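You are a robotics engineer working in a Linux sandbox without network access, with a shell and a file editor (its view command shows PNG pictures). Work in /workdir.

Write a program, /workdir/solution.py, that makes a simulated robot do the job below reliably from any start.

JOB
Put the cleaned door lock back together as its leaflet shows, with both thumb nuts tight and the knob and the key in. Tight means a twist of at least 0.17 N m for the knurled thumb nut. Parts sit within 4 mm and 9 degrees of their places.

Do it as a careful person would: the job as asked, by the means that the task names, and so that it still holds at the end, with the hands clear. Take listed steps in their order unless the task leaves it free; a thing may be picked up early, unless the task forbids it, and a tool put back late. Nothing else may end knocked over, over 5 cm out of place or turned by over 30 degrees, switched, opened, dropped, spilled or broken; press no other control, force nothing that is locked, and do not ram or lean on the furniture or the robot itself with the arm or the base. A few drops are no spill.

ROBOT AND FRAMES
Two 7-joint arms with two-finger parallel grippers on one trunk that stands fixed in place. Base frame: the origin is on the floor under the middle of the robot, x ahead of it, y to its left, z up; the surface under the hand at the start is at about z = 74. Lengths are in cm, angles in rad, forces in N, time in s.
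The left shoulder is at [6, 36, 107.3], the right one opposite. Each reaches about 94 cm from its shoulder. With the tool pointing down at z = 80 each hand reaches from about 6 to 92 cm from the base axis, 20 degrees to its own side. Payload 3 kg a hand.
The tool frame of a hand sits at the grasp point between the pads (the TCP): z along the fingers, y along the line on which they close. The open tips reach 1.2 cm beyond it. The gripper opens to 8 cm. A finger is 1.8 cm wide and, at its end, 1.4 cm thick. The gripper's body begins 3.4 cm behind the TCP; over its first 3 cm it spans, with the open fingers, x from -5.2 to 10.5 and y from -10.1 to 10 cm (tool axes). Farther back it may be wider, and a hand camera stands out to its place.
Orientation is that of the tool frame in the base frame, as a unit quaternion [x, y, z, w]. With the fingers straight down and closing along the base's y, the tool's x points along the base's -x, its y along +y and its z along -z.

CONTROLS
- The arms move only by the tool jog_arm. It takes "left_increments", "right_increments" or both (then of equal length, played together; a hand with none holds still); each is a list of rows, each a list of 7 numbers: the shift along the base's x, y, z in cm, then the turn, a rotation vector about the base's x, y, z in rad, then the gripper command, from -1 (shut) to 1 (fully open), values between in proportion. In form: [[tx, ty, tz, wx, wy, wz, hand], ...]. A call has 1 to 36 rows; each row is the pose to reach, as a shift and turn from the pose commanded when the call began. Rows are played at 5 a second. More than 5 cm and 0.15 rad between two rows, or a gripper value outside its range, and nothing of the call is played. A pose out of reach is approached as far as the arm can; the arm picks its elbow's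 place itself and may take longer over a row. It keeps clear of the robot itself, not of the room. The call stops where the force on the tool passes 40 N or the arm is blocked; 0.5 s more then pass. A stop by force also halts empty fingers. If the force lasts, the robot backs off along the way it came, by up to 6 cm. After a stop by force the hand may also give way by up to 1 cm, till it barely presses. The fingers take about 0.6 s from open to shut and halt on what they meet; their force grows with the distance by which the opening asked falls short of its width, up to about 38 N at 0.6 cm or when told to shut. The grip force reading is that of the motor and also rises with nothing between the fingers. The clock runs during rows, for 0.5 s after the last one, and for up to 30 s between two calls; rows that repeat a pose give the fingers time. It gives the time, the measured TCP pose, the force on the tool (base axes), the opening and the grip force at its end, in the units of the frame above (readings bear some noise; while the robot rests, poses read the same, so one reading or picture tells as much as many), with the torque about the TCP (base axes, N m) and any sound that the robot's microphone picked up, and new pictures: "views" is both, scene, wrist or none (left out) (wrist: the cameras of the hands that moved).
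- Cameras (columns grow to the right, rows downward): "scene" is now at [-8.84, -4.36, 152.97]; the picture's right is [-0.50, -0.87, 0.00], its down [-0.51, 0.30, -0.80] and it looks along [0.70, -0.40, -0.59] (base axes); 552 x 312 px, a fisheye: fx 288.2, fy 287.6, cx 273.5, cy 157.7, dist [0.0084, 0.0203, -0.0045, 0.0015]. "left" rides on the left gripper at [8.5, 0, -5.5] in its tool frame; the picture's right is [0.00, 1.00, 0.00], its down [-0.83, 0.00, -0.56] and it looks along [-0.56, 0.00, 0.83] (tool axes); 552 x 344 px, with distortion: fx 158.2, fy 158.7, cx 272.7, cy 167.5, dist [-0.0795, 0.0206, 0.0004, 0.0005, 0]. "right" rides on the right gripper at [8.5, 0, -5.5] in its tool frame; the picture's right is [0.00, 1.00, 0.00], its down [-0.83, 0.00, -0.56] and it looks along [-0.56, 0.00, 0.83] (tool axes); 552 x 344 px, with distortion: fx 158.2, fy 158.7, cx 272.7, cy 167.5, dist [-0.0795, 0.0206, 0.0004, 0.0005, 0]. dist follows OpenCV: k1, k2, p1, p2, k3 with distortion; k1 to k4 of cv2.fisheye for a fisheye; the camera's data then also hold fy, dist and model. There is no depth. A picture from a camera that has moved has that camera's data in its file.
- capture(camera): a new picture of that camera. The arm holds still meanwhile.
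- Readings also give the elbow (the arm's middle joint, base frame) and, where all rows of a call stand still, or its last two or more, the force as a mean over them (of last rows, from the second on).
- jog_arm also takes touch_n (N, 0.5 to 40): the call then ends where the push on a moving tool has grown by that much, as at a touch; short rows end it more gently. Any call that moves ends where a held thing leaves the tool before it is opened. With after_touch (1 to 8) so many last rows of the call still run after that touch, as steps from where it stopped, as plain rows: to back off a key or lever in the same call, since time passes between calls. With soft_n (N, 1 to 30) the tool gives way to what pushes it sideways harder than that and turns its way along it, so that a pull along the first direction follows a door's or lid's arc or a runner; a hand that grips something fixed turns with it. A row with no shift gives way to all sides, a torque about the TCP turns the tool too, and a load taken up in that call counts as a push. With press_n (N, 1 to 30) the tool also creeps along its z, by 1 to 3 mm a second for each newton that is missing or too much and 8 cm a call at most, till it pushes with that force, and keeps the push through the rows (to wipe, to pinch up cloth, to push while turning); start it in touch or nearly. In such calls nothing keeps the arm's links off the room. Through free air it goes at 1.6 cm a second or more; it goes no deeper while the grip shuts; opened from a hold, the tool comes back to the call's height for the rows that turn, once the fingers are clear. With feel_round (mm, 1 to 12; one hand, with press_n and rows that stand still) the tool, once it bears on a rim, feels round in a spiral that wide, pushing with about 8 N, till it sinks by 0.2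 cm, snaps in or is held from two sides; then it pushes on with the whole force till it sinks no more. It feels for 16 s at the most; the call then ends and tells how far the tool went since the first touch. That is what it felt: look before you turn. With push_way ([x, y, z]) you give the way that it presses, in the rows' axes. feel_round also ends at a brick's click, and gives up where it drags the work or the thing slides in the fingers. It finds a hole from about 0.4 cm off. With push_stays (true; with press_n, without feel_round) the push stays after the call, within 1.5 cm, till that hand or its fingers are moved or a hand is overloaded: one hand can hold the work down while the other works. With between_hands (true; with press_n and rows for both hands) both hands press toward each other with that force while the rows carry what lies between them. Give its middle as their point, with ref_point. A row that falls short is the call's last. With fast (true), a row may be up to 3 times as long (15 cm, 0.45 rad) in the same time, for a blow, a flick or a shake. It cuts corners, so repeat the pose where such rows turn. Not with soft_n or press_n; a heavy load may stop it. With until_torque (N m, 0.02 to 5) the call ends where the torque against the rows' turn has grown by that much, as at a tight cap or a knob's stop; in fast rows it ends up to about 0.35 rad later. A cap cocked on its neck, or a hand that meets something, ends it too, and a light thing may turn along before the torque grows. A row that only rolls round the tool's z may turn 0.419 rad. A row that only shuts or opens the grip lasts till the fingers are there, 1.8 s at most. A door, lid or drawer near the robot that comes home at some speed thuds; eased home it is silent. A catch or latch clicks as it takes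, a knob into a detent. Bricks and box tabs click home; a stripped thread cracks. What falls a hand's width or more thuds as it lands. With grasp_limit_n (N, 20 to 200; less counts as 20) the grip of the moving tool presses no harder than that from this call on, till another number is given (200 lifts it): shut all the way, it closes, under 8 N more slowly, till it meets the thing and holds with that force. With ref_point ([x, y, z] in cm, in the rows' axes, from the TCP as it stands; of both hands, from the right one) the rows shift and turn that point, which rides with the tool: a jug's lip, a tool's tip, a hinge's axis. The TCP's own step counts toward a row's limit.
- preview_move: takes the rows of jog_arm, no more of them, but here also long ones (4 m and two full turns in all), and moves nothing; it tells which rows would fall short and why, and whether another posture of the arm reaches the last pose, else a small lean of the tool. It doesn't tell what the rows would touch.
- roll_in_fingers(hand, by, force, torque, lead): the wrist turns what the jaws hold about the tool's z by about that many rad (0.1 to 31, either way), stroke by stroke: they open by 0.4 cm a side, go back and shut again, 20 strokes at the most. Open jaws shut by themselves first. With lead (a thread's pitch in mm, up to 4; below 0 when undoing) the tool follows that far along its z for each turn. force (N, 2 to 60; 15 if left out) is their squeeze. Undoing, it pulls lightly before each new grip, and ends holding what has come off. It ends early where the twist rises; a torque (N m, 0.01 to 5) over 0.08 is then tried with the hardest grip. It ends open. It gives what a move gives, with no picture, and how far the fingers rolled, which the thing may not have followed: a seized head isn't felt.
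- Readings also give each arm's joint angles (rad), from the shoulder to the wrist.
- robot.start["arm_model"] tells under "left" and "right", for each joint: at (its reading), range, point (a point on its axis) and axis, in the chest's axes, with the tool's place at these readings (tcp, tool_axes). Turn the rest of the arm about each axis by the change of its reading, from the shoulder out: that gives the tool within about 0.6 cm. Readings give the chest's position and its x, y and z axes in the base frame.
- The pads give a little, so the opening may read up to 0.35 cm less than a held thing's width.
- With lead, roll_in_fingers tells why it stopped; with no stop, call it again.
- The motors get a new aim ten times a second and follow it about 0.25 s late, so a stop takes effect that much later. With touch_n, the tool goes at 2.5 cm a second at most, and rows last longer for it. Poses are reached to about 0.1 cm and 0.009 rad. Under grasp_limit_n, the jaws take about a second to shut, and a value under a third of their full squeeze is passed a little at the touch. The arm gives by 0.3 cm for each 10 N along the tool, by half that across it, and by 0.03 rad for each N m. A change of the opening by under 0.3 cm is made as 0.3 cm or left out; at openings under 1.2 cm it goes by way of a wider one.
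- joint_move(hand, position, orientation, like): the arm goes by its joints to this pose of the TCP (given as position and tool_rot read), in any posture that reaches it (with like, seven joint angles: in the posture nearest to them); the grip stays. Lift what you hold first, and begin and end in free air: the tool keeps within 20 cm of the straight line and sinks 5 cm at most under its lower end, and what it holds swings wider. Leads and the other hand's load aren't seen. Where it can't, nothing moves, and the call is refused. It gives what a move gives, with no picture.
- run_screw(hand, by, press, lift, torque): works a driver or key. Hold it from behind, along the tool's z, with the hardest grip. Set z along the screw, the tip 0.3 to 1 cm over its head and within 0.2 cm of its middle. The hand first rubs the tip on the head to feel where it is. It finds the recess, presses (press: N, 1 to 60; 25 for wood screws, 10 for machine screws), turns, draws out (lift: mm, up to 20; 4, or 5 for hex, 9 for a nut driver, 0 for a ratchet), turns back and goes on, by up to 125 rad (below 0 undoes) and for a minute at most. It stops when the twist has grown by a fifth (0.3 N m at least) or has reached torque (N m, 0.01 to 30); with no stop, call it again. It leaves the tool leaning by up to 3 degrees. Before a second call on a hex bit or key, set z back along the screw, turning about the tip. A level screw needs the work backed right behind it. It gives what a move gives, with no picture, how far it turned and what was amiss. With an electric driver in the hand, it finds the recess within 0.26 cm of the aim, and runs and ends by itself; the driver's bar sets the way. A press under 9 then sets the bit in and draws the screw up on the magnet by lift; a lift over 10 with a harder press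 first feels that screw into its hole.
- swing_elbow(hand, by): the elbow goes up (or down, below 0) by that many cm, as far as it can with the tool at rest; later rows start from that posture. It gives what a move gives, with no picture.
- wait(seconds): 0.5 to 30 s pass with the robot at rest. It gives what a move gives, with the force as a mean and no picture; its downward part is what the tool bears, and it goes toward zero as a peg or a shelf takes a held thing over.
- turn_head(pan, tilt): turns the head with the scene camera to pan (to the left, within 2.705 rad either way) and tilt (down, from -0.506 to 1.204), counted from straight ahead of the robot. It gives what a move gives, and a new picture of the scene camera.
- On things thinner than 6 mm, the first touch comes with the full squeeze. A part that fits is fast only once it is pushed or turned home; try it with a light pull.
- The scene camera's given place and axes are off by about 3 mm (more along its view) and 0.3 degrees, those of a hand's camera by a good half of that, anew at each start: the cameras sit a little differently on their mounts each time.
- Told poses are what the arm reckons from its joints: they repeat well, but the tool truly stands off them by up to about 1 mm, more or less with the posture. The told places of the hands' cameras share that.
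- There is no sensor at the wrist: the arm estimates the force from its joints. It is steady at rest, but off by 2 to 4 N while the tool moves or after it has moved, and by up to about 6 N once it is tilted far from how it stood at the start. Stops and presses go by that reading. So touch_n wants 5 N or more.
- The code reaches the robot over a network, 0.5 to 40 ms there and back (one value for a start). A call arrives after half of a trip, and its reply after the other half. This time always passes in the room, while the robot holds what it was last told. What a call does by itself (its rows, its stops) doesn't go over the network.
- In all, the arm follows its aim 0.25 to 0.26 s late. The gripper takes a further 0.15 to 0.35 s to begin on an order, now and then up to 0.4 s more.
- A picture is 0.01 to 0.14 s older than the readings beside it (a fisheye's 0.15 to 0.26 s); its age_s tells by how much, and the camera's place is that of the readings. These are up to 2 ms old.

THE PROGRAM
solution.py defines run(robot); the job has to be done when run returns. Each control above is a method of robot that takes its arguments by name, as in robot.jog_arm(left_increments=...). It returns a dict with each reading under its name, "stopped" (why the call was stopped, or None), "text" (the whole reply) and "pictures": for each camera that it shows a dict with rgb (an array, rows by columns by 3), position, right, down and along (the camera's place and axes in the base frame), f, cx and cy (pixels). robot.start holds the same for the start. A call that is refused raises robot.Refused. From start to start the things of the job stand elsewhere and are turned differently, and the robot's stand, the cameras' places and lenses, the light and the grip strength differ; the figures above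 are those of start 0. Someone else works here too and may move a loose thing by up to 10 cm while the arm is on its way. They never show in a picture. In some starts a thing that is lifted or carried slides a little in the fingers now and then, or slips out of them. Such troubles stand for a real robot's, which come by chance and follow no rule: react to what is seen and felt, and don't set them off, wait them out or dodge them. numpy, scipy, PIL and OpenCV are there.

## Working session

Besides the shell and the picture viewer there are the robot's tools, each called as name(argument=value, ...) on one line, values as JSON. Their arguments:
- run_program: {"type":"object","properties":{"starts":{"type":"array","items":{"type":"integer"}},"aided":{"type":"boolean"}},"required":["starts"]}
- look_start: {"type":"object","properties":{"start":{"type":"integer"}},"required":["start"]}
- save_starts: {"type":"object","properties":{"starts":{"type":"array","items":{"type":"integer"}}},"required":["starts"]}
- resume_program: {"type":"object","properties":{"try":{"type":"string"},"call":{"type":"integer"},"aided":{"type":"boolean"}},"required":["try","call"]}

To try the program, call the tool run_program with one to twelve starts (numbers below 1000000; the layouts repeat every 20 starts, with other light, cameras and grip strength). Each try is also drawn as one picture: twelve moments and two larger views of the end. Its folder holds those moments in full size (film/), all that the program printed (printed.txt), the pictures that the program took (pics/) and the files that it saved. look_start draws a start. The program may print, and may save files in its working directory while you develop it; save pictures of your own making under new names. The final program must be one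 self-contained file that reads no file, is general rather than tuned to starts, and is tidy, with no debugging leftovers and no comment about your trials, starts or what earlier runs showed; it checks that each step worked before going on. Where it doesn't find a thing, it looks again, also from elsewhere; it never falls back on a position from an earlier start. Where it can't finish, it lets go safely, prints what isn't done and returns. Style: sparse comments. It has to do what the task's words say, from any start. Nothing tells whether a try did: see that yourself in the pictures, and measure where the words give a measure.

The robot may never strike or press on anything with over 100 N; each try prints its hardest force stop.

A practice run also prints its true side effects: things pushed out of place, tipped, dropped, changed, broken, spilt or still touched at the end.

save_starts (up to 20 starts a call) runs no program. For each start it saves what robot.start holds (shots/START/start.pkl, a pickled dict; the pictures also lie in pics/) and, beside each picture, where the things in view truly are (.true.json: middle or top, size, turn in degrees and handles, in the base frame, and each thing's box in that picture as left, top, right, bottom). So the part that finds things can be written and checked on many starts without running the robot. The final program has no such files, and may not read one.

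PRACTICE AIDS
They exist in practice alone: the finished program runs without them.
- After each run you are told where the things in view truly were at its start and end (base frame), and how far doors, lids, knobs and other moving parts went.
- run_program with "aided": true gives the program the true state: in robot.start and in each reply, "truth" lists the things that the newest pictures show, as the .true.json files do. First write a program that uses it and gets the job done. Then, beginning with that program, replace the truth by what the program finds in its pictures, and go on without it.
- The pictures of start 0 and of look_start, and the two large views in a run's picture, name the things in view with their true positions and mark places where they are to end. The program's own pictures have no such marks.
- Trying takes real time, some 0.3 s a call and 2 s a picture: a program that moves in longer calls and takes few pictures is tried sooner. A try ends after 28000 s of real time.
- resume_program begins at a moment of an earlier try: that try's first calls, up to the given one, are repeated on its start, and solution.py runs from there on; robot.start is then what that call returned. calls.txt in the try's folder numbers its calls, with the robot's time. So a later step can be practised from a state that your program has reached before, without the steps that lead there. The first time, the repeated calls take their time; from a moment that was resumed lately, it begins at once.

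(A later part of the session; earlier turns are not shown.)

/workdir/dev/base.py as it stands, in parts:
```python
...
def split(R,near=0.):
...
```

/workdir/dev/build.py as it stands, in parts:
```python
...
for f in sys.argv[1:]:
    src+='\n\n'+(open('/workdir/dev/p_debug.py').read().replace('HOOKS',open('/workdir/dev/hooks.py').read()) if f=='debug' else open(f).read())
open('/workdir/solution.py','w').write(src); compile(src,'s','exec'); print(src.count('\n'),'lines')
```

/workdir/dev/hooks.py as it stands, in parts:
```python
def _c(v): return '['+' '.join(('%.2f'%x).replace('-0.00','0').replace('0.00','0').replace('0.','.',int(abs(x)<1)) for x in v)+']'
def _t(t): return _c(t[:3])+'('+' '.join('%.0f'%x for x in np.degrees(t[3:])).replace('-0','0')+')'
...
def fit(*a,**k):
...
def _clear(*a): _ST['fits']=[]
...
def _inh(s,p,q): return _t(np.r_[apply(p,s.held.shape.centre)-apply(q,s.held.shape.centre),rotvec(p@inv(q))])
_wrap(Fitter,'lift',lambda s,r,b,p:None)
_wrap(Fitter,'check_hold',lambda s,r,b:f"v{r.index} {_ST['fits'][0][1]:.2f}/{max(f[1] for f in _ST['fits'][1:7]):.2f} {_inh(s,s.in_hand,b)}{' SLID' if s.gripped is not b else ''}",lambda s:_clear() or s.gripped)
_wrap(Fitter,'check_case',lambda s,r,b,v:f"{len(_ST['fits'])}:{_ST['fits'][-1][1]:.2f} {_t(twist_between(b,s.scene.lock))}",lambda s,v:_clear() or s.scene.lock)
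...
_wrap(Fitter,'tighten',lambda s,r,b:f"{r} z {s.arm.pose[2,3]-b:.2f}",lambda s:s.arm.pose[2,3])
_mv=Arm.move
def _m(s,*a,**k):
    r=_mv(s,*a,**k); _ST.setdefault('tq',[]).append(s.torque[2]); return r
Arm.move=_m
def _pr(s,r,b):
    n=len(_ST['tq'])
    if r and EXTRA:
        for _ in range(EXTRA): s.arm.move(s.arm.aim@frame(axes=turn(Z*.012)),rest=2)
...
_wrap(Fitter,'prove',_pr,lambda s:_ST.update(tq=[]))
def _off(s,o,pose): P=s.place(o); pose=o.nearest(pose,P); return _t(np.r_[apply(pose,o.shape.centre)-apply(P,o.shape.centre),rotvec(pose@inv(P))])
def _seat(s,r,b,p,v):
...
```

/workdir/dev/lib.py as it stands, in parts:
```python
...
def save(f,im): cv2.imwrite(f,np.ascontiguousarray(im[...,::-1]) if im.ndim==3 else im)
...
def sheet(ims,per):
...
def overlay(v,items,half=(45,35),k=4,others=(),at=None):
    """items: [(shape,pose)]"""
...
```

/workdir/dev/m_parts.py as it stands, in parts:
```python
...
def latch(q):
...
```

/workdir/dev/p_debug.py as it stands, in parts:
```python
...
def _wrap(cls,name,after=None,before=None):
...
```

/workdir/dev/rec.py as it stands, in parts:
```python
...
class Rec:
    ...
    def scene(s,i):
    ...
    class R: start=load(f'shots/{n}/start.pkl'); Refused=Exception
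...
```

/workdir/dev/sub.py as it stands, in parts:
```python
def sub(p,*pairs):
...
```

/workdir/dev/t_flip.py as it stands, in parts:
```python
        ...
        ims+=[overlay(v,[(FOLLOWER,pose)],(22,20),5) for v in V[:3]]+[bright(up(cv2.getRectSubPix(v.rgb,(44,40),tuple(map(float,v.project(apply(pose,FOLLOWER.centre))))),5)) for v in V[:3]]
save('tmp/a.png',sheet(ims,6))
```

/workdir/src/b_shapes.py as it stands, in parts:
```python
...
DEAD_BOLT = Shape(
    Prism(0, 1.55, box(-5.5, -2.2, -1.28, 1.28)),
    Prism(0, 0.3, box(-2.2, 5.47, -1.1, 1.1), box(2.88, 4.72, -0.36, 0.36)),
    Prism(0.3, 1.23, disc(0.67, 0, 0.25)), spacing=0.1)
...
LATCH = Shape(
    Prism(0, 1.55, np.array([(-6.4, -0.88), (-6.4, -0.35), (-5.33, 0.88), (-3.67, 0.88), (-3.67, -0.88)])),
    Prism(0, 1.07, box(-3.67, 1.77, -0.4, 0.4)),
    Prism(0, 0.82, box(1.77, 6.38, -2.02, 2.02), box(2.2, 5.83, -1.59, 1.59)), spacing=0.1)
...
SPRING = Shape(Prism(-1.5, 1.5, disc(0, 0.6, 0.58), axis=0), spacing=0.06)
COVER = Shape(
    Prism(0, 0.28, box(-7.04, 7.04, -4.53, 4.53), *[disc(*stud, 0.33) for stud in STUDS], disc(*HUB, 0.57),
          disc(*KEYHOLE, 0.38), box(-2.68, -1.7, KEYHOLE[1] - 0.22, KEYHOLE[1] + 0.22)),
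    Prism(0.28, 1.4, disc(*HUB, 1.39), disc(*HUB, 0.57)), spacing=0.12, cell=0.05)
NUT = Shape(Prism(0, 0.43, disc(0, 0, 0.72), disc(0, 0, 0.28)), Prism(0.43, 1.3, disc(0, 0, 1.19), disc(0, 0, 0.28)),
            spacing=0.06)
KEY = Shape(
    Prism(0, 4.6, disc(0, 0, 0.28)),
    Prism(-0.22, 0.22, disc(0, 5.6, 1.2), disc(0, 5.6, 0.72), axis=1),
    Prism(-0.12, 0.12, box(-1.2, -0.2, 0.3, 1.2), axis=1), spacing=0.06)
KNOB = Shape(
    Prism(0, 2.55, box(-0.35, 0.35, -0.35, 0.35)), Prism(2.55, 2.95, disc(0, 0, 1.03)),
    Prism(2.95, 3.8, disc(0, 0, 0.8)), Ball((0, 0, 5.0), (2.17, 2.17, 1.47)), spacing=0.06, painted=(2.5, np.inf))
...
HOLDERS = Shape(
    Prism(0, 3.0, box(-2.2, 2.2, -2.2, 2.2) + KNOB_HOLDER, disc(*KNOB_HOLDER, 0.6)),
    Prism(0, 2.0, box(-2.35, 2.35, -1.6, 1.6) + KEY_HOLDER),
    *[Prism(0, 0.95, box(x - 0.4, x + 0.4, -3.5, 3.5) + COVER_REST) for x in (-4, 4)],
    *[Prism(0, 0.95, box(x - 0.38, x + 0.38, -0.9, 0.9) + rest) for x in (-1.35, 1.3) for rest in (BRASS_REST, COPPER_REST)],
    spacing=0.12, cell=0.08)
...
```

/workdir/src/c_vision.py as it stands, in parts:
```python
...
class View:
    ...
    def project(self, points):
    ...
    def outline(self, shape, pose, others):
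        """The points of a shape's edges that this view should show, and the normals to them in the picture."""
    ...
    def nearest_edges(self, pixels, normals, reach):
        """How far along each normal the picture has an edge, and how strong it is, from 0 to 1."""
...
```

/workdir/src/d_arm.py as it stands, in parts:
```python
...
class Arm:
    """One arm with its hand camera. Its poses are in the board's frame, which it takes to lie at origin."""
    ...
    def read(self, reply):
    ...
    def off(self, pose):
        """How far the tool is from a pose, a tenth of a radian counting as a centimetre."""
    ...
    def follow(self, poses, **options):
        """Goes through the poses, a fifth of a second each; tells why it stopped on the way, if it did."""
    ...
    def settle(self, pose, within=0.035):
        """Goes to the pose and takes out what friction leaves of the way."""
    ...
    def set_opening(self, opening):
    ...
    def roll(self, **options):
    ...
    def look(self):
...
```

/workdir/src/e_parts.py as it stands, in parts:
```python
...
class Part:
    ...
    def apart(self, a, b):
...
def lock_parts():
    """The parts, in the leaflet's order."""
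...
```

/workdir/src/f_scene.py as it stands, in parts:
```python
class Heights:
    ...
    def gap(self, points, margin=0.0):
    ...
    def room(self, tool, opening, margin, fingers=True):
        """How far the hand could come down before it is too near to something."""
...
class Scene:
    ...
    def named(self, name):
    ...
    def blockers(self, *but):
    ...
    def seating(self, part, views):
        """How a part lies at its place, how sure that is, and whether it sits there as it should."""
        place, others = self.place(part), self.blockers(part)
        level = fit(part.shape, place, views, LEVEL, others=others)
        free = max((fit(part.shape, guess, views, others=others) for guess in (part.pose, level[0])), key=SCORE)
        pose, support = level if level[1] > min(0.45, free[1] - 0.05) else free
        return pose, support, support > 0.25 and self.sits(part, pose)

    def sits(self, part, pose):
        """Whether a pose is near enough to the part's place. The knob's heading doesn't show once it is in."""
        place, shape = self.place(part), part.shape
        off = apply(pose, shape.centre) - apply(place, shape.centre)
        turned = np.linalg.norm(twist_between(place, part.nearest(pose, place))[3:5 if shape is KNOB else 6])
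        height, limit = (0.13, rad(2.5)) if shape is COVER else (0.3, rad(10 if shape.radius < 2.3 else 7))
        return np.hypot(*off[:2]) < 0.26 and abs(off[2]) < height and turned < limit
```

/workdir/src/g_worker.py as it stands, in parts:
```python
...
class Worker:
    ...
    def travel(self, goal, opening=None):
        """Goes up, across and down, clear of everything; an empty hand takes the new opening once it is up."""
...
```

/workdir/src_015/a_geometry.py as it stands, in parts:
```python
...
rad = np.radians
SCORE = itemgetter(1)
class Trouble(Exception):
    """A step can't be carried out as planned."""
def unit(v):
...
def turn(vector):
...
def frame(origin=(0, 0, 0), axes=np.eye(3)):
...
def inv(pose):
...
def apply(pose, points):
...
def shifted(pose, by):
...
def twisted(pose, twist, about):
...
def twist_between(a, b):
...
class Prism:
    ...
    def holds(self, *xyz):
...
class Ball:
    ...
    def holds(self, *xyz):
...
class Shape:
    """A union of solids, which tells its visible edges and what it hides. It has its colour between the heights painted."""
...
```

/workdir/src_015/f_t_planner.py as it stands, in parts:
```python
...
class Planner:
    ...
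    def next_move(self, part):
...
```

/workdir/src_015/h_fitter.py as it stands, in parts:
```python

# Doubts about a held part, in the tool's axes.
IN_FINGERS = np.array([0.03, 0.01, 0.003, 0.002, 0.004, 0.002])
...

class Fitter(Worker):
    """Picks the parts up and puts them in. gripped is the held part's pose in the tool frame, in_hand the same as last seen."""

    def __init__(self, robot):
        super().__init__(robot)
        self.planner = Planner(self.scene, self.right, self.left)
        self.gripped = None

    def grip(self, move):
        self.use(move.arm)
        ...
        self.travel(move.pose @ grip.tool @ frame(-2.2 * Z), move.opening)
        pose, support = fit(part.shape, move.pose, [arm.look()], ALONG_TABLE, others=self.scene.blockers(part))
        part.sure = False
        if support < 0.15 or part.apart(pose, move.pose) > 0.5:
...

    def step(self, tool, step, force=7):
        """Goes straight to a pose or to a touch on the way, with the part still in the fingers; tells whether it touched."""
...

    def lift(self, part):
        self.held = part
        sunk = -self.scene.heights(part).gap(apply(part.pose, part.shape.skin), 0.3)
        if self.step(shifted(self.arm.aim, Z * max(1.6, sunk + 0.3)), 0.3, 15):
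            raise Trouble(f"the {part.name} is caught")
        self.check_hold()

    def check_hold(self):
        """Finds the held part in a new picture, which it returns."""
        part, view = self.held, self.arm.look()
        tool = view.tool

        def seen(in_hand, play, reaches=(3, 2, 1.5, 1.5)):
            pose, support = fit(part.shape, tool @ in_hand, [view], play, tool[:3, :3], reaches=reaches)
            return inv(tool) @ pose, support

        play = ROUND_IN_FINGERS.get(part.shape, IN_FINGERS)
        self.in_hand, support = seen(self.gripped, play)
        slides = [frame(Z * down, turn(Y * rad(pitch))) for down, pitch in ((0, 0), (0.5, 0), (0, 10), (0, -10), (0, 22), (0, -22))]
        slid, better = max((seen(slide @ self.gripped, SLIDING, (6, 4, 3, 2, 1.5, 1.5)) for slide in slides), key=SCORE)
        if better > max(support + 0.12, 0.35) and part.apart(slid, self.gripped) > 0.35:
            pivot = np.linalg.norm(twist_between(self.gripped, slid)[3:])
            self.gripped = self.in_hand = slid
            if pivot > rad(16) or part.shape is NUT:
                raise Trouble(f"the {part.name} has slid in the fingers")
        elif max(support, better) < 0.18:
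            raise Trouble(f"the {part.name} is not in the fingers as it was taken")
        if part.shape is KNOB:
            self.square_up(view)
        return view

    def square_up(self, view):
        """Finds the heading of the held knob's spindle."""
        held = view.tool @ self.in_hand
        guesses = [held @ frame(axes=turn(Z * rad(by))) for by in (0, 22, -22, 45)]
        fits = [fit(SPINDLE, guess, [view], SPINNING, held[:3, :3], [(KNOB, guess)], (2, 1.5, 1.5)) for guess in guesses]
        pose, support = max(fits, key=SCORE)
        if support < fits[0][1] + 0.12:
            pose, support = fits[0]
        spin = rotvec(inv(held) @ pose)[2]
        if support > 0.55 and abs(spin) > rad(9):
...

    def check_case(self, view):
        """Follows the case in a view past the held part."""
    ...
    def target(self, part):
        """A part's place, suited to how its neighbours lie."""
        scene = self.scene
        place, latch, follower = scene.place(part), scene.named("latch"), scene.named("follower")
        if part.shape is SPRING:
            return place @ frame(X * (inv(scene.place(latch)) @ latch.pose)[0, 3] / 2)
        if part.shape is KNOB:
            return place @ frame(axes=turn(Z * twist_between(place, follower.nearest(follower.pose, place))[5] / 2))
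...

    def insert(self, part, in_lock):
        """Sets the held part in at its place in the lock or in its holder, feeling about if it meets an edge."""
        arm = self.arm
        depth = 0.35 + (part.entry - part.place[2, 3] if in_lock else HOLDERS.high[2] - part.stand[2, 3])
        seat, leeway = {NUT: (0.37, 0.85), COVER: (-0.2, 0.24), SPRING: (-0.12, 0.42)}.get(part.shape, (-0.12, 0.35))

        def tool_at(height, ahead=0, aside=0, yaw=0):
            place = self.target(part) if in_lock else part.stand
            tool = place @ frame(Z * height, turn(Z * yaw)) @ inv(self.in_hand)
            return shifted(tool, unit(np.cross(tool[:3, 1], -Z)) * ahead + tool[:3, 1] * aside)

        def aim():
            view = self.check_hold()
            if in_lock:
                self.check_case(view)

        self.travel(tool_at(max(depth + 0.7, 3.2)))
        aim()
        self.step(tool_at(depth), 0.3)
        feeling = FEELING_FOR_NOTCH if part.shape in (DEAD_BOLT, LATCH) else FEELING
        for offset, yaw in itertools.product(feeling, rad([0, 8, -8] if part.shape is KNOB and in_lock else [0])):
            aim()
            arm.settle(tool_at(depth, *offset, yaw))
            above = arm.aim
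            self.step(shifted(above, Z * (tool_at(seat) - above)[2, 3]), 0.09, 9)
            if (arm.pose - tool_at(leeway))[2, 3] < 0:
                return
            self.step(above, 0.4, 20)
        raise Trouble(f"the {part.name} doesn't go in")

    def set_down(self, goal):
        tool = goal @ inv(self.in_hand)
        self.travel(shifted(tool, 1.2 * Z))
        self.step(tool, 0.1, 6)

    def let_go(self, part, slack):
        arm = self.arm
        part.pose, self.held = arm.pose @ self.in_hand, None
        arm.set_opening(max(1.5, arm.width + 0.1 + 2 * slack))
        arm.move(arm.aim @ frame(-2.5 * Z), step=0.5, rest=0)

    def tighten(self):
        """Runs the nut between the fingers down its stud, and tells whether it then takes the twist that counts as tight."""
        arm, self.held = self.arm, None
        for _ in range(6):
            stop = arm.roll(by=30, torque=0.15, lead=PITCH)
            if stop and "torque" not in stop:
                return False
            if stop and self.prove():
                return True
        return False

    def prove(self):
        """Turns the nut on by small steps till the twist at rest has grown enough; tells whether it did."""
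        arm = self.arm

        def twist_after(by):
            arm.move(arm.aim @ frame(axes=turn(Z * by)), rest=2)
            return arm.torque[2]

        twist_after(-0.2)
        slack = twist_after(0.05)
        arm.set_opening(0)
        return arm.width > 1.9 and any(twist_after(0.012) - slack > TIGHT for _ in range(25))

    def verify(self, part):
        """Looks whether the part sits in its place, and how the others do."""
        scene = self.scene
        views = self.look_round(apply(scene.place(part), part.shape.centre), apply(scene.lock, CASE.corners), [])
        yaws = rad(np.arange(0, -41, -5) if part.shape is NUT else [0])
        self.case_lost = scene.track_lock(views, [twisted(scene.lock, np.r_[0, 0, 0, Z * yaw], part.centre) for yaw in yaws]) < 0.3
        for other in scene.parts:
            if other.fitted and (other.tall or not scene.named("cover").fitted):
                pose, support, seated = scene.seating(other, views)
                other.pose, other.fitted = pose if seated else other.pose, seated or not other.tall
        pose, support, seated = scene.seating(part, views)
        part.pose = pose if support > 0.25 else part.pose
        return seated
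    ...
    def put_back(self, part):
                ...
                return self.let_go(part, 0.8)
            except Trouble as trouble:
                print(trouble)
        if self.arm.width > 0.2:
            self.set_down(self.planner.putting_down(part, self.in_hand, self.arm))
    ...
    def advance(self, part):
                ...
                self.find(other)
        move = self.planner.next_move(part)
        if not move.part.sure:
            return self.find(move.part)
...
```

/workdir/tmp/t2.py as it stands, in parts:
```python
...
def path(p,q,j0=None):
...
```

```bash
cd /workdir && cat > tmp/e.py <<'E'
import sys; sys.path.insert(0,'dev')
from sub import sub
sub('f_scene.py','support > 0.25 and self.sits(part, pose)','support > 0.2 and self.sits(part, pose)','np.hypot(*off[:2]) < 0.26 and','np.hypot(*off[:2]) < 0.27 + 0.08 * part.tall and')
s=open('src/h_fitter.py').read()
def cut(a,b,new):
    global s
    i=s.index(a); j=s.index(b,i); s=s[:i]+new+s[j:]
cut('# Doubts about','class Fitter','''# Doubts about a held part, and the turns in degrees that those held by something round may have made, in the tool's axes.
IN_FINGERS = np.array([0.03, 0.01, 0.003, 0.002, 0.004, 0.002])
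ROUND_IN_FINGERS = {
    COVER: (np.array([0.03, 0.01, 0.003, 0.004, 0.004, 0.015]), [2 * Z, 4 * Z]),
    KEY: (np.array([0.03, 0.01, 0.003, 0.02, 0.005, 0.02]), []),
    KNOB: (np.array([0.03, 0.02, 0.01, 0.03, 0.03, 0.03]), [4 * X, 8 * X, 5 * Y, 4 * X + 5 * Y, 4 * X - 5 * Y])}
SLIDING = np.array([0.03, 0.01, 0.2, 0.003, 0.1, 0.003])
SPINNING = np.array([0.1, 0.1, 0.01, 1e-4, 1e-4, 0.1])
ALONG_TABLE = np.array([0.1, 0.1, 1e-5, 1e-5, 1e-5, 0.01])
PADS = 0.35 * Z

# Where to try a part that doesn't go in: how far ahead and aside of the hand's camera, and how many degrees turned.
TRIES = [(0, 0, 0), (0.1, 0, 0), (-0.1, 0, 0), (0, 0.09, 0), (0, -0.09, 0), (0.2, 0, 0), (-0.2, 0, 0)]
BOLT_TRIES = [(0, 0, 0), (0, 0.1, 0), (0, -0.1, 0), (0.15, 0, 0), (-0.15, 0, 0), (0, 0.2, 0), (0, -0.2, 0)]
FELT_TRIES = [(0, 0, 0), (0, 0, 0), (0, 0, 1.2), (0, 0, -1.2)]
FELT_IN = (COVER, NUT, KEY, KNOB)
THREAD = 1.0


''')
cut('        pose, support = fit(part.shape, move.pose','        part.sure = False','''        play = ALONG_TABLE / (10 if part.shape is SPRING else 1)
        pose, support = fit(part.shape, move.pose, [arm.look()], play, others=self.scene.blockers(part))
''')
cut('    def lift(','    def square_up','''    def lift(self, part):
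        self.held = part
        sunk = -self.scene.heights(part).gap(apply(part.pose, part.shape.skin), 0.3)
        if self.step(shifted(self.arm.aim, Z * max(1.6, sunk + 0.3)), 0.3, 15):
            raise Trouble(f"the {part.name} is caught")
        self.lifted = self.arm.aim
        self.check_hold()

    def check_hold(self, over_lock=False):
        """Finds the held part in a new picture, which it returns. Against the dark lock, thin parts are hard to make out."""
        part, view = self.held, self.arm.look()
        tool, shape = view.tool, part.shape
        plumb = turn(Y * np.arctan2(-tool[2, 0], -tool[2, 2]))

        def seen(in_hand, play, reaches=(3, 2, 1.5, 1.5)):
            pose, support = fit(shape, tool @ in_hand, [view], play, tool[:3, :3] @ plumb, reaches=reaches,
                                about=apply(inv(in_hand), PADS))
            return inv(tool) @ pose, support

        def turned(by):
            return twisted(self.gripped, np.r_[0, 0, 0, rad(by)], PADS)

        play, turns = ROUND_IN_FINGERS.get(shape, (IN_FINGERS, []))
        starts = [turned(side * by) for by in turns for side in (1, -1)]
        fits = [seen(start, play) for start in [self.gripped, *starts]]
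        self.in_hand, support = max(fits, key=lambda found: found[1] - 0.05 * part.apart(found[0], self.gripped))
        slides = [shifted(self.gripped, down * plumb[:, 2]) for down in (0, 0.5)]
        slides += [turned(Y * by) for by in (10, -10, 22, -22)]
        slid, better = max((seen(slide, SLIDING, (6, 4, 3, 2, 1.5, 1.5)) for slide in slides), key=SCORE)
        margin = 0.22 if shape is SPRING or part.tall and over_lock else 0.12
        if better > max(support, 0.23) + margin and part.apart(slid, self.gripped) > 0.35:
            pivot = np.linalg.norm(twist_between(self.gripped, slid)[3:])
            self.gripped = self.in_hand = slid
            if pivot > rad(16) or shape in (NUT, SPRING):
                raise Trouble(f"the {part.name} has slid in the fingers")
        elif max(support, better) < 0.18:
            raise Trouble(f"the {part.name} is not in the fingers as it was taken")
        if shape is KNOB:
            self.square_up(view)
        if turns and not over_lock:
            self.gripped = self.in_hand
        return view

''')
cut('    def insert(','    def set_down','''    def insert(self, part, in_lock):
        """Sets the held part in at its place in the lock or in its holder."""
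        arm, shape = self.arm, part.shape
        depth = 0.35 + (part.entry - part.place[2, 3] if in_lock else HOLDERS.high[2] - part.stand[2, 3])
        seat, leeway = {NUT: (0.37, 0.85), SPRING: (-0.12, 0.42)}.get(shape, (-0.12, 0.9 if part.tall else 0.35))

        def tool_at(height, ahead=0, aside=0, yaw=0, along=0):
            place = self.target(part) if in_lock else part.stand
            tool = place @ frame((along, 0, height), turn(Z * rad(yaw))) @ inv(self.in_hand)
            return shifted(tool, unit(np.cross(tool[:3, 1], -Z)) * ahead + tool[:3, 1] * aside)

        def aim():
            view = self.check_hold(over_lock=True)
            if in_lock:
                self.check_case(view)

        tries = FELT_TRIES if shape in FELT_IN else BOLT_TRIES if shape in (DEAD_BOLT, LATCH) else TRIES
        short = -0.45 * (shape is SPRING)
        for attempt, offset in enumerate(tries):
            if attempt and part.tall:
                self.travel(self.lifted)
                self.check_hold()
            if not attempt or part.tall:
                self.travel(tool_at(max(depth + 0.7, 3.2), along=short))
                aim()
                self.step(tool_at(depth, along=short), 0.3)
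            aim()
            arm.settle(tool_at(depth, *offset, along=short))
            above = arm.aim
            if shape is SPRING:
                # With one end brought against the case's wall, the other is clear of the latch.
                arm.follow([shifted(above, self.scene.lock[:3, 0] * (along - short)) for along in (-0.2, 0, 0.15, 0.28, 0.28, 0.15, 0.07)])
            if self.lower(part, tool_at(seat)[2, 3], leeway - seat):
                return
            if shape is SPRING:
                self.step(shifted(arm.aim, 2.5 * Z), 0.4, 20)
                break
            self.step(shifted(arm.aim, Z * (above - arm.aim)[2, 3]), 0.4, 20)
        raise Trouble(f"the {part.name} doesn't go in")

    def lower(self, part, floor, leeway):
        """Lowers the tool toward a height, feeling for the way past edges; tells whether it came within leeway of it."""
        arm = self.arm
        for _ in range(4):
            self.step(shifted(arm.aim, Z * (floor - arm.aim[2, 3])), 0.09, 9)
            if arm.pose[2, 3] < floor + leeway:
                if part.shape is COVER:
                    self.rock(floor - 0.2)
                return True
            if part.shape is KNOB and self.turn_in() or part.shape in FELT_IN and self.feel_in():
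                continue
            break
        return False

    def feel_in(self):
        """Rubs the held part round on what it bears on; tells whether it sank."""
        arm, level = self.arm, self.arm.pose[2, 3]
        arm.follow([arm.aim] * 2, press_n=8, feel_round=6, push_way=[0, 0, -1])
        arm.commanded = arm.told
        return arm.pose[2, 3] < level - 0.15

    def turn_in(self):
        """If the knob's spindle stands on the follower, turns it to and fro till it sinks; tells whether it did."""
        arm, heights = self.arm, self.scene.heights(self.held)
        start, tip = arm.aim, (arm.pose @ self.in_hand)[:3, 3]
        if not 1.3 < tip[2] < 2.9 or np.linalg.norm((tip - self.scene.place(self.held)[:3, 3])[:2]) > 1:
            return False
        for by in (0, 12, -12, -24, 24, 36, -36, -46, 46, 0):
            tool = twisted(start, np.r_[-0.3 * Z, Z * rad(by)], tip)
            if heights.room(tool, arm.width, 0.1) > 0:
                arm.move(tool)
                if arm.pose[2, 3] < start[2, 3] - 0.15:
                    return True
        return False

    def rock(self, floor):
        """Presses the cover down and turns it a little each way, so that no corner stays on the rim."""
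        arm = self.arm
        pressed, middle = shifted(arm.aim, Z * (floor - arm.aim[2, 3])), self.scene.lock[:3, 3]
        phases = np.linspace(0, 2 * np.pi, 17)
        twists = np.c_[0.12 * np.sin(2 * phases), 0.12 * np.sin(3 * phases), np.outer(rad(1.5) * np.sin(phases), [0, 0, 0, 1])]
        arm.follow([twisted(pressed, twist, middle) for twist in twists])

''')
cut('    def tighten(','    def verify','''    def tighten(self):
        """Runs the nut between the fingers down its stud and turns it tight; tells whether it holds."""
        self.held = None
        for _ in range(7):
            stop = self.arm.roll(by=30, torque=0.15, lead=THREAD)
            if stop and "torque" not in stop:
                return False
            if stop and self.bear_down():
                return True
        return False

    def bear_down(self, stroke=2.0, steps=14):
        """Turns the nut on with the fingertips pressed on its top, which twists it harder than the jaws can.

        Tells whether it resisted, from the mean of many readings, since a single one is too noisy.
        """
        arm, round_it = self.arm, self.arm.aim
        above = round_it @ frame(-1.7 * Z, turn(Z * min(0, arm.limits[6, 1] - 0.2 - stroke - arm.joints[6])))
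        arm.move(round_it @ frame(-1.7 * Z), 0.5, rest=0)
        arm.move(above, rest=0)
        opening, twists = arm.opening, [0.0]
        arm.set_opening(1.5)
        if arm.move(above @ frame(1.3 * Z), 0.1, touch_n=6):
            arm.move(arm.aim @ frame(0.95 * Z), 0.25)
            for _ in range(steps):
                if arm.move(arm.aim @ frame(axes=turn(Z * stroke / steps * 0.97)), rest=0):
                    break
                twists.append(arm.torque[2])
        arm.move(shifted(arm.aim, Z * (above - arm.aim)[2, 3]), 0.5)
        arm.set_opening(opening)
        if np.mean(twists[-10:]) > 0.07:
            return True
        arm.move(shifted(arm.aim, (round_it - arm.aim)[:3, 3]), 0.3, touch_n=8)
        return False

''')
open('src/h_fitter.py','w').write(s)
sub('h_fitter.py','        self.gripped = None\n','        self.gripped = self.lifted = None\n',
'''        if part.shape is SPRING:
            return place @ frame(X * (inv(scene.place(latch)) @ latch.pose)[0, 3] / 2)
''','','place, latch, follower = scene.place(part), scene.named("latch"), scene.named("follower")','place, follower = scene.place(part), scene.named("follower")',
'''        move = self.planner.next_move(part)
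''','''        if part.astray and part.shape is not NUT and self.scene.sits(part, part.pose):
            part.fitted = True
            return
        move = self.planner.next_move(part)
''','''            except Trouble as trouble:
                print(trouble)
                part.sure = False''','''            except (Trouble, ValueError) as trouble:
                print(trouble)
                part.sure = False''')
s=open('dev/hooks.py').read()
a=s.index('_mv=Arm.move'); b=s.index('def _off(')
s=s[:a]+'''_mv=Arm.move
def _m(s,*a,**k):
    r=_mv(s,*a,**k); _ST.setdefault('tq',[]).append((s.torque[2],s.force[2],s.pose[2,3])); return r
Arm.move=_m
_wrap(Fitter,'bear_down',lambda s,r,b:f"{r} z {_ST['tq'][2][2]:.2f} F {np.mean([t[1] for t in _ST['tq'][4:18]]):.0f} mean {np.mean([t[0] for t in _ST['tq'][8:18]]):.2f} {_c([t[0] for t in _ST['tq'][4:18]])}",lambda s:_ST.update(tq=[]))
for _n in ('feel_in','turn_in','rock'): _wrap(Fitter,_n,lambda s,r,b,*a:f"{r} {_t(twist_between(b,s.arm.pose))} F {_c(s.arm.force)}",lambda s,*a:s.arm.pose)
'''+s[b:]
s=s.replace('''lambda s,r,b:f"v{r.index} {_ST['fits'][0][1]:.2f}/{max(f[1] for f in _ST['fits'][1:7]):.2f} {_inh(s,s.in_hand,b)}{' SLID' if s.gripped is not b else ''}",lambda s:_clear() or s.gripped)''',
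'''lambda s,r,b,over_lock=0:f"v{r.index} {max(f[1] for f in _hf(s)[:-6]):.2f}/{max(f[1] for f in _hf(s)[-6:]):.2f} {_inh(s,s.in_hand,b)}{' SLID' if s.gripped is not b and (over_lock or s.held.shape not in (KNOB,COVER)) else ''}",lambda s,**k:_clear() or s.gripped)''')
s=s.replace("_wrap(Fitter,'lift'","def _hf(s): return _ST['fits'][:-4] if s.held.shape is KNOB else _ST['fits']\n_wrap(Fitter,'lift'")
open('dev/hooks.py','w').write(s)
E
python tmp/e.py && python dev/build.py debug && cat > dev/t_hold.py <<'E'
from rec import *
# usage: t_hold.py run first_idx... : replays check_hold from the recorded grip on, shows overlays
ims=[]; P={p.name:p for p in lock_parts()}
for a in sys.argv[1:]:
    run,ii=a.split(':'); R=Rec(run); F=Fitter.__new__(Fitter)
    class A: look=staticmethod(lambda:v)
    F.arm=A
    for n,i in enumerate(map(int,ii.split(','))):
        v=R.view(i); r=R.r[i]
        if n==0: F.held,F.gripped,F.in_hand=P[r['held']],r['gripped'],r['gripped']
        g=F.gripped; t=time.time()
        try: F.check_hold('insert' in r['tag']); m=''
        except Trouble as e: m=str(e)
        d=twist_between(g,F.in_hand); print(run,i,r['tag'][-18:],(apply(F.in_hand,apply(inv(g),PADS))-PADS).round(2),np.degrees(d[3:]).round(1),m,'%.1fs'%(time.time()-t))
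        im=overlay(v,[(F.held.shape,v.tool@F.in_hand)],(44,46),3).copy(); cv2.putText(im,str(i),(3,14),0,.5,(255,0,0),1); ims.append(im)
save('tmp/a.png',sheet(ims,6))
E
python dev/t_hold.py 015_start51:133,134,135 015_start51:146,147,148 015_start51:181,182,185 015_start57:151,152,153 015_start57:186,187,188 015_start48:164,165,166
```

```text
1988 lines
015_start51 133 /lift/check_hold [-0.02 -0.   -0.01] [-1.   1.4 -0.6]  0.5s
015_start51 134 /insert/check_hold [-0.05  0.03 -0.  ] [-0.4 -0.2  0.1]  0.4s
015_start51 135 /insert/check_hold [-0.06  0.05 -0.01] [-1.   5.4 -0.1]  0.4s
015_start51 146 /lift/check_hold [-0.  0. -0.] [ 3.4 -1.8 -0.9]  0.4s
015_start51 147 /insert/check_hold [-0.02 -0.01 -0.  ] [-0.8  1.1 -0.6]  0.4s
015_start51 148 /insert/check_hold [-0.05  0.   -0.01] [-0.9  3.7 -1.1]  0.4s
015_start51 181 /lift/check_hold [ 0.02 -0.03  0.03] [-30.5  -0.7 -36.2]  0.4s
015_start51 182 /insert/check_hold [-0.01  0.02  0.01] [-5.3 -1.2  0.9]  0.4s
015_start51 185 /insert/check_hold [0.01 0.03 0.01] [-6.6 -1.  -0.5]  0.4s
015_start57 151 /lift/check_hold [-0.01  0.   -0.  ] [-0.7 -0.  -0.6]  0.2s
015_start57 152 /insert/check_hold [ 0.01 -0.    0.  ] [ 0.6 -0.   0.9]  0.1s
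015_start57 153 /insert/check_hold [-0.  0.  0.] [ 0.3 -0.   1.2]  0.1s
015_start57 186 /lift/check_hold [-0.05 -0.01 -0.  ] [ 3.   3.2 -0.1]  0.4s
015_start57 187 /insert/check_hold [0.06 0.04 0.01] [-2.1 -1.6  0.7]  0.4s
015_start57 188 /insert/check_hold [0.04 0.02 0.01] [-4.9  1.7 -0.2]  0.4s
015_start48 164 /lift/check_hold [0.   0.03 0.  ] [1.8 0.9 3.1]  0.4s
015_start48 165 /insert/check_hold [-0.02 -0.   -0.01] [0.5 1.4 0.6]  0.4s
015_start48 166 /insert/check_hold [-0.01  0.   -0.01] [0.2 1.8 1.3]  0.4s
```

View /workdir/tmp/a.png

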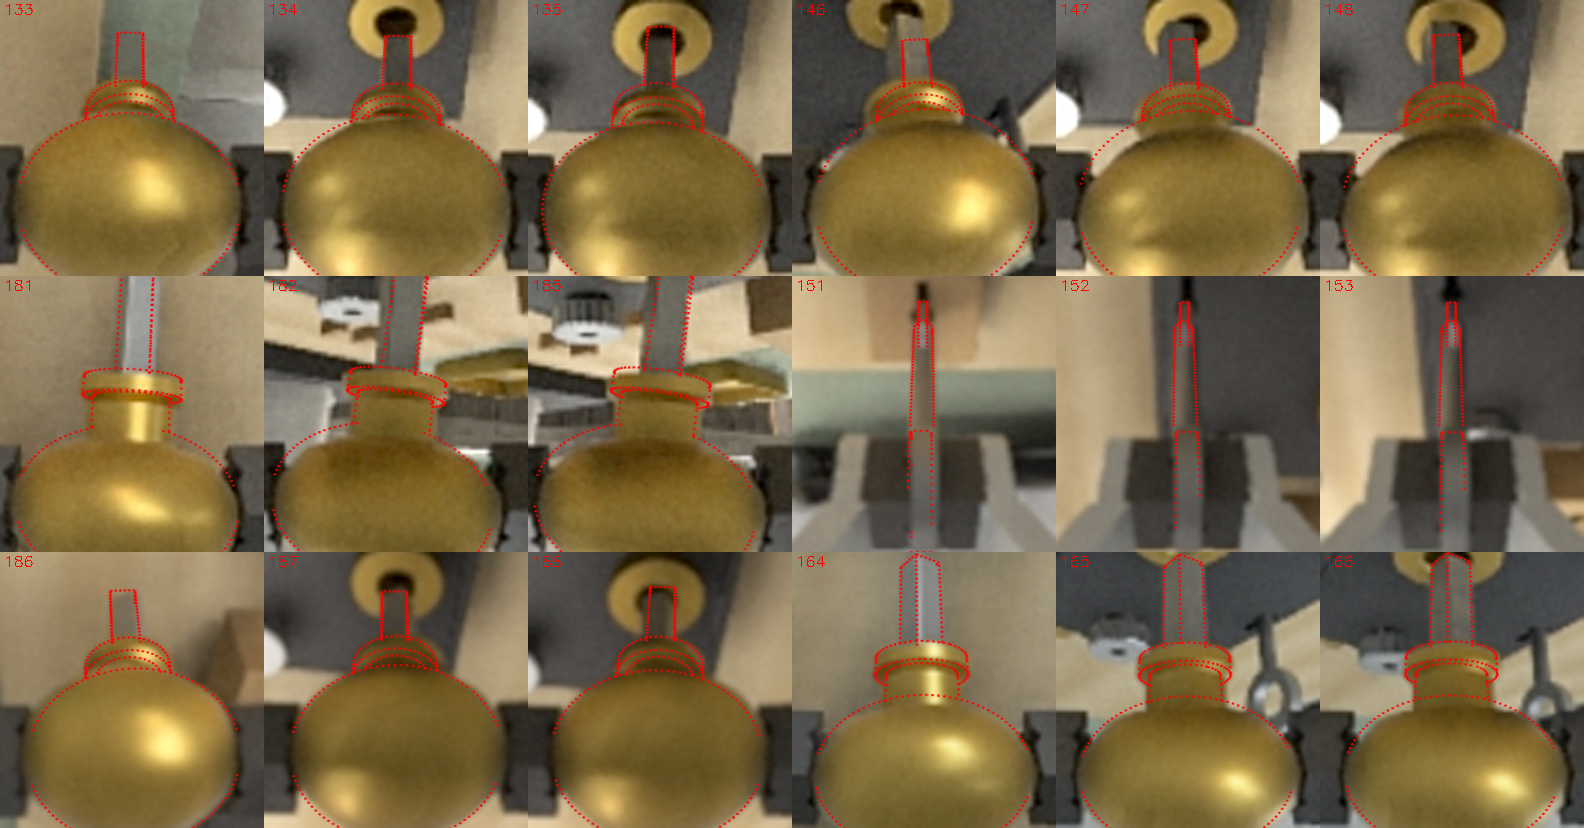

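```bash
cd /workdir && cat > tmp/t.py <<'E'
import sys; sys.path.insert(0,'dev')
from rec import *
ims=[]
for a in '015_start51:133,134,135 015_start51:146,147,148 015_start51:181,182,251 015_start57:186,187,188 015_start48:164,165,166 015_start48:178,179,180'.split():
    run,ii=a.split(':'); R=Rec(run)
    for n,i in enumerate(map(int,ii.split(','))):
        v=R.view(i); r=R.r[i]; tool=v.tool
        if n==0 or 'lift' in r['tag']: g=r['gripped']
        def seen(h):
            p,s=fit(KNOB,tool@h,[v],np.array([.03,.02,.03,.015,.015,.03]),tool[:3,:3],reaches=(3,2,1.5,1.5),about=apply(inv(h),PADS)); return inv(tool)@p,s
        def sil(h):
            pts,nr=v.outline(KNOB,tool@h,[]); pts,nr=pts[pts[:,2]>2.54],nr[pts[:,2]>2.54]
            o,st=v.nearest_edges(v.project(apply(tool@h,pts)),nr,1.5); return np.mean(st*np.exp(-(o/.7)**2))
        b=seen(g); fs=[seen(twisted(g,np.r_[0,0,0,rad(x),rad(y),0],PADS)) for x in range(-8,9,4) for y in range(-15,16,5)]
        m=max(fs,key=SCORE); f=lambda h:str(np.degrees(twist_between(g,h)[3:]).round().astype(int))
        print(run[-2:],i,'%.2f'%b[1],f(b[0]),'best %.2f'%m[1],f(m[0]),'brass %.2f %.2f'%(sil(b[0]),sil(m[0])))
        im=overlay(v,[(KNOB,tool@m[0])],(44,46),3).copy(); cv2.putText(im,str(i),(3,14),0,.5,(255,0,0),1); ims.append(im)
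save('tmp/a.png',sheet(ims[3:9],6))
E
python tmp/t.py
```

```text
51 133 0.44 [-1  1 -1] best 0.44 [-1  1 -1] brass 0.51 0.51
51 134 0.49 [-1  1  0] best 0.52 [-1  5  1] brass 0.41 0.48
51 135 0.46 [-2  1  0] best 0.48 [-1  9  0] brass 0.39 0.46
51 146 0.32 [ 3 -1  0] best 0.42 [ 5 10  0] brass 0.34 0.35
51 147 0.33 [2 0 0] best 0.37 [7 0 0] brass 0.31 0.39
51 148 0.37 [ 2  0 -1] best 0.39 [6 0 0] brass 0.31 0.38
51 181 0.29 [0 0 0] best 0.40 [-4  0  0] brass 0.34 0.40
51 182 0.27 [ 0  0 -1] best 0.38 [-8 -5 -1] brass 0.29 0.37
51 251 0.50 [0 1 0] best 0.51 [2 0 2] brass 0.37 0.37
57 186 0.43 [ 1  0 -1] best 0.43 [3 0 0] brass 0.52 0.48
57 187 0.44 [0 1 0] best 0.49 [1 1 1] brass 0.49 0.49
57 188 0.46 [1 1 1] best 0.46 [-2  5 -1] brass 0.48 0.47
48 164 0.43 [1 0 1] best 0.47 [2 1 4] brass 0.37 0.38
48 165 0.34 [0 1 0] best 0.39 [ 0 11  0] brass 0.33 0.36
48 166 0.36 [0 2 1] best 0.42 [0 4 1] brass 0.33 0.37
48 178 0.47 [1 1 0] best 0.47 [4 1 0] brass 0.44 0.51
48 179 0.40 [ 2  0 -1] best 0.41 [2 0 0] brass 0.42 0.43
48 180 0.49 [1 0 0] best 0.49 [1 0 0] brass 0.40 0.40
```

View /workdir/tmp/a.png

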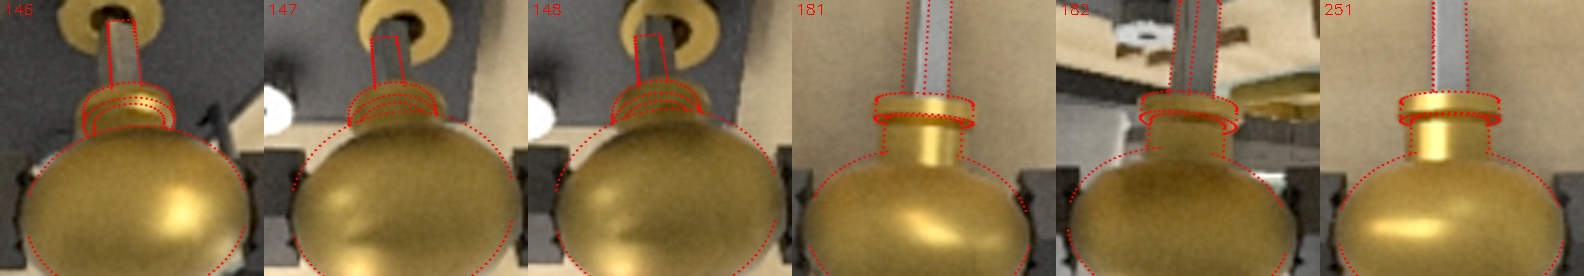

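```bash
cd /workdir && cat > tmp/t.py <<'E'
import sys; sys.path.insert(0,'dev')
from rec import *
ims=[]
for run,i in (('015_start51',251),('015_start48',164),('015_start57',216)):
    R=Rec(run); v=R.view(i); g=R.r[i]['gripped']
    ims.append(overlay(v,[(KNOB,v.tool@g)],(46,66),5.5))
save('tmp/a.png',sheet(ims,3))
E
python tmp/t.py; cat dev/m_knob.py | head -30; sed -n 1,40p dev/meas.py
```

```text
from data import *
from scipy.optimize import minimize
sets=[]
for n in (20,22,23,25,29,33):
    D=Data(n)
    for k,(t,views) in D.close.items():
        if NAMES[t['name']]=='knob':
            c=apply(inv(D.true),t['centre']); P=frame([c[0],c[1],0],turn(Z*rad(t['yaw']+90))); P,s=fit(KNOB,P,views,LEVEL); sets.append((P,views)); print(n,t['size'],c,t['yaw'],show(P),s)
def resid(q):
    B=Shape(Ball((0,0,q[0]),(q[1],q[1],q[2])),Prism(2.55,2.95,disc(0,0,1.03)),spacing=.06); out=[]
    return B
q=np.array([4.95,2.2,1.45])
for it in range(4):
    rows=[];errs=[]
    for i,(P,views) in enumerate(sets):
        for v in views:
            eye=apply(inv(P),v.eye); b=Ball((0,0,q[0]),(q[1],q[1],q[2])); pts,tan=b.contours(eye,.06)[0]; W=apply(P,pts); px=v.project(W); al=v.project(apply(P,pts+.01*tan))-px; nr=unit(al)[:,::-1]*[-1,1]
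            ok=v.frames(px)&~v.behind_fingers(W); off,st=v.nearest_edges(px,nr,4 if it<2 else 2); u=(pts-b.centre)/b.radii
            J=np.zeros((len(pts),3+2*len(sets)))
            for j,d in enumerate([np.tile(Z,(len(u),1)),u*[1,1,0],u*[0,0,1]]): J[:,j]=np.sum((v.project(apply(P,pts+.01*d))-px)*nr,1)/.01
            for j in (0,1): J[:,3+2*i+j]=np.sum((v.project(W+.01*np.eye(3)[j])-px)*nr,1)/.01
            w=(st*ok/(1+off**2))[:,None]; rows.append(J*w); errs.append(off*w[:,0])
    s=np.linalg.lstsq(np.vstack(rows),np.concatenate(errs),rcond=None)[0]; q+=s[:3]; sets=[(shifted(P,np.r_[s[3+2*i:5+2*i],0]),v) for i,(P,v) in enumerate(sets)]; print(q,s[3:])
# dimension measuring by parametric edge fit (dev only)
import numpy as np, cv2, pickle, sys
sys.path.insert(0,'dev')
from util import *
from scipy.spatial.transform import Rotation as Rot
from scipy.optimize import least_squares
def box(x0,x1,y0,y1): return ('p',np.array([[x0,y0],[x1,y0],[x1,y1],[x0,y1]],float))
def poly(*p): return ('p',np.array(p,float))
def disc(x,y,r): return ('c',np.array([x,y,r],float))
def inside(ring,xy):
    if ring[0]=='c': return np.hypot(*(xy-ring[1][:2]).T)<ring[1][2]
    p=ring[1]; q=np.roll(p,-1,0); x,y=xy[:,:1],xy[:,1:]
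    c=((p[:,1]>y)!=(q[:,1]>y))&(x<(q[:,0]-p[:,0])*(y-p[:,1])/(q[:,1]-p[:,1]+1e-12)+p[:,0])
    return c.sum(1)%2==1
def solid(M,P):
    o=np.zeros(len(P),bool)
    for z0,z1,out,*holes in M:
        k=np.flatnonzero((P[:,2]>z0)&(P[:,2]<z1)&~o)
        if not len(k): continue
        k=k[inside(out,P[k,:2])]
        for h in holes: k=k[~inside(h,P[k,:2])]
        o[k]=True
    return o
def samples(M,eye,counts,sp=0.08):
    P=[];T=[]; it=[0]
    def cnt(L):
        if it[0]>=len(counts): counts.append(max(2,int(L/sp)))
        it[0]+=1; n=counts[it[0]-1]; return (np.arange(n)+.5)/n
    for z0,z1,*rings in M:
        for kind,g in rings:
            ups=[]
            if kind=='c':
                a=cnt(6.28*g[2])*2*np.pi; xy=g[:2]+g[2]*np.c_[np.cos(a),np.sin(a)]; t=np.c_[-np.sin(a),np.cos(a)]
                d=eye[:2]-g[:2]; b=np.arctan2(d[1],d[0]); c=np.arccos(min(0.99,g[2]/np.hypot(*d)))
                ups=[g[:2]+g[2]*np.array([np.cos(b+s*c),np.sin(b+s*c)]) for s in(1,-1)]
            else:
                xy=[];t=[]
                for a,b in zip(g,np.roll(g,-1,0)):
                    L=np.hypot(*(b-a)); s=cnt(L); xy.append(a+s[:,None]*(b-a)); t.append(np.tile((b-a)/L,(len(s),1)))
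                xy=np.vstack(xy);t=np.vstack(t); ups=g
```

View /workdir/tmp/a.png

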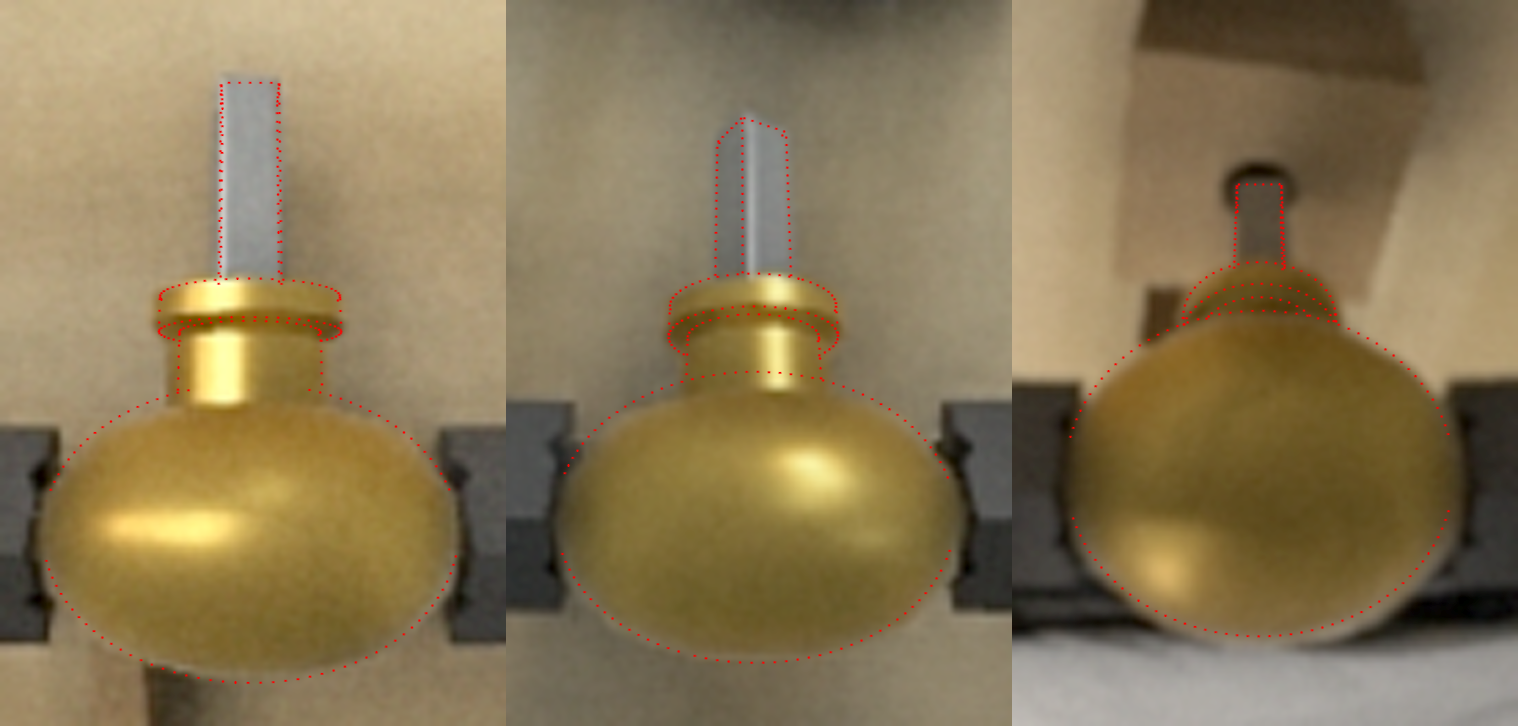

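```bash
cd /workdir && cat > tmp/t.py <<'E'
import sys; sys.path.insert(0,'dev')
from rec import *
ims=[]; STEM=Shape(*KNOB.solids[:2],spacing=.05); BALL=KNOB
for a in '015_start51:133,134,135 015_start51:146,147,148 015_start51:181,182,251 015_start57:186,187,188 015_start48:164,165,166 015_start48:178,179,180 015_start57:216,217,218'.split():
    run,ii=a.split(':'); R=Rec(run)
    for n,i in enumerate(map(int,ii.split(','))):
        v=R.view(i); r=R.r[i]; tool=v.tool
        if n==0 or 'lift' in r['tag']: g=r['gripped']
        def seen(h):
            p,s=fit(STEM,tool@h,[v],np.array([.02,.02,.03,.01,.01,.02]),tool[:3,:3],[(KNOB,tool@h)],reaches=(2.5,1.5,1.5),about=apply(inv(h),PADS)); return inv(tool)@p,s
        b=seen(g); fs=[seen(twisted(g,np.r_[0,0,0,rad(x),rad(y),0],PADS)) for x in range(-9,10,3) for y in range(-15,16,5)]
        m=max(fs,key=SCORE); f=lambda h:str(np.degrees(twist_between(g,h)[3:]).round().astype(int))
        print(run[-2:],i,'%.2f'%b[1],f(b[0]),'best %.2f'%m[1],f(m[0]))
        im=overlay(v,[(KNOB,tool@m[0])],(44,46),3).copy(); cv2.putText(im,str(i),(3,14),0,.5,(255,0,0),1); ims.append(im)
save('tmp/a.png',sheet(ims[3:9],6))
E
python tmp/t.py
```

```text
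51 133 0.28 [0 0 0] best 0.36 [  6 -10   0]
51 134 0.58 [-1  0  0] best 0.58 [-1  0  0]
51 135 0.38 [-2  0  0] best 0.55 [-3  0  0]
51 146 0.20 [0 0 0] best 0.53 [5 5 1]
51 147 0.30 [1 0 0] best 0.46 [3 0 0]
51 148 0.38 [2 0 0] best 0.48 [ 2  0 -1]
51 181 0.34 [0 0 0] best 0.44 [-5  0 -2]
51 182 0.32 [ 0  0 -1] best 0.43 [-6 -5  1]
51 251 0.68 [0 0 0] best 0.68 [0 0 0]
57 186 0.24 [1 0 0] best 0.41 [3 0 0]
57 187 0.34 [0 0 0] best 0.35 [0 5 0]
57 188 0.38 [1 0 0] best 0.41 [-2  5  0]
48 164 0.61 [0 0 1] best 0.68 [2 0 3]
48 165 0.39 [0 1 0] best 0.45 [ 0 15  0]
48 166 0.43 [0 1 1] best 0.49 [0 4 1]
48 178 0.41 [1 0 0] best 0.45 [1 5 0]
48 179 0.34 [1 0 0] best 0.43 [ 2 10  0]
48 180 0.58 [1 0 0] best 0.58 [1 0 0]
57 216 0.55 [-1  0 -1] best 0.55 [-1  0 -1]
57 217 0.50 [0 0 0] best 0.50 [0 0 0]
57 218 0.47 [-1  0  0] best 0.47 [-1  0  0]
```

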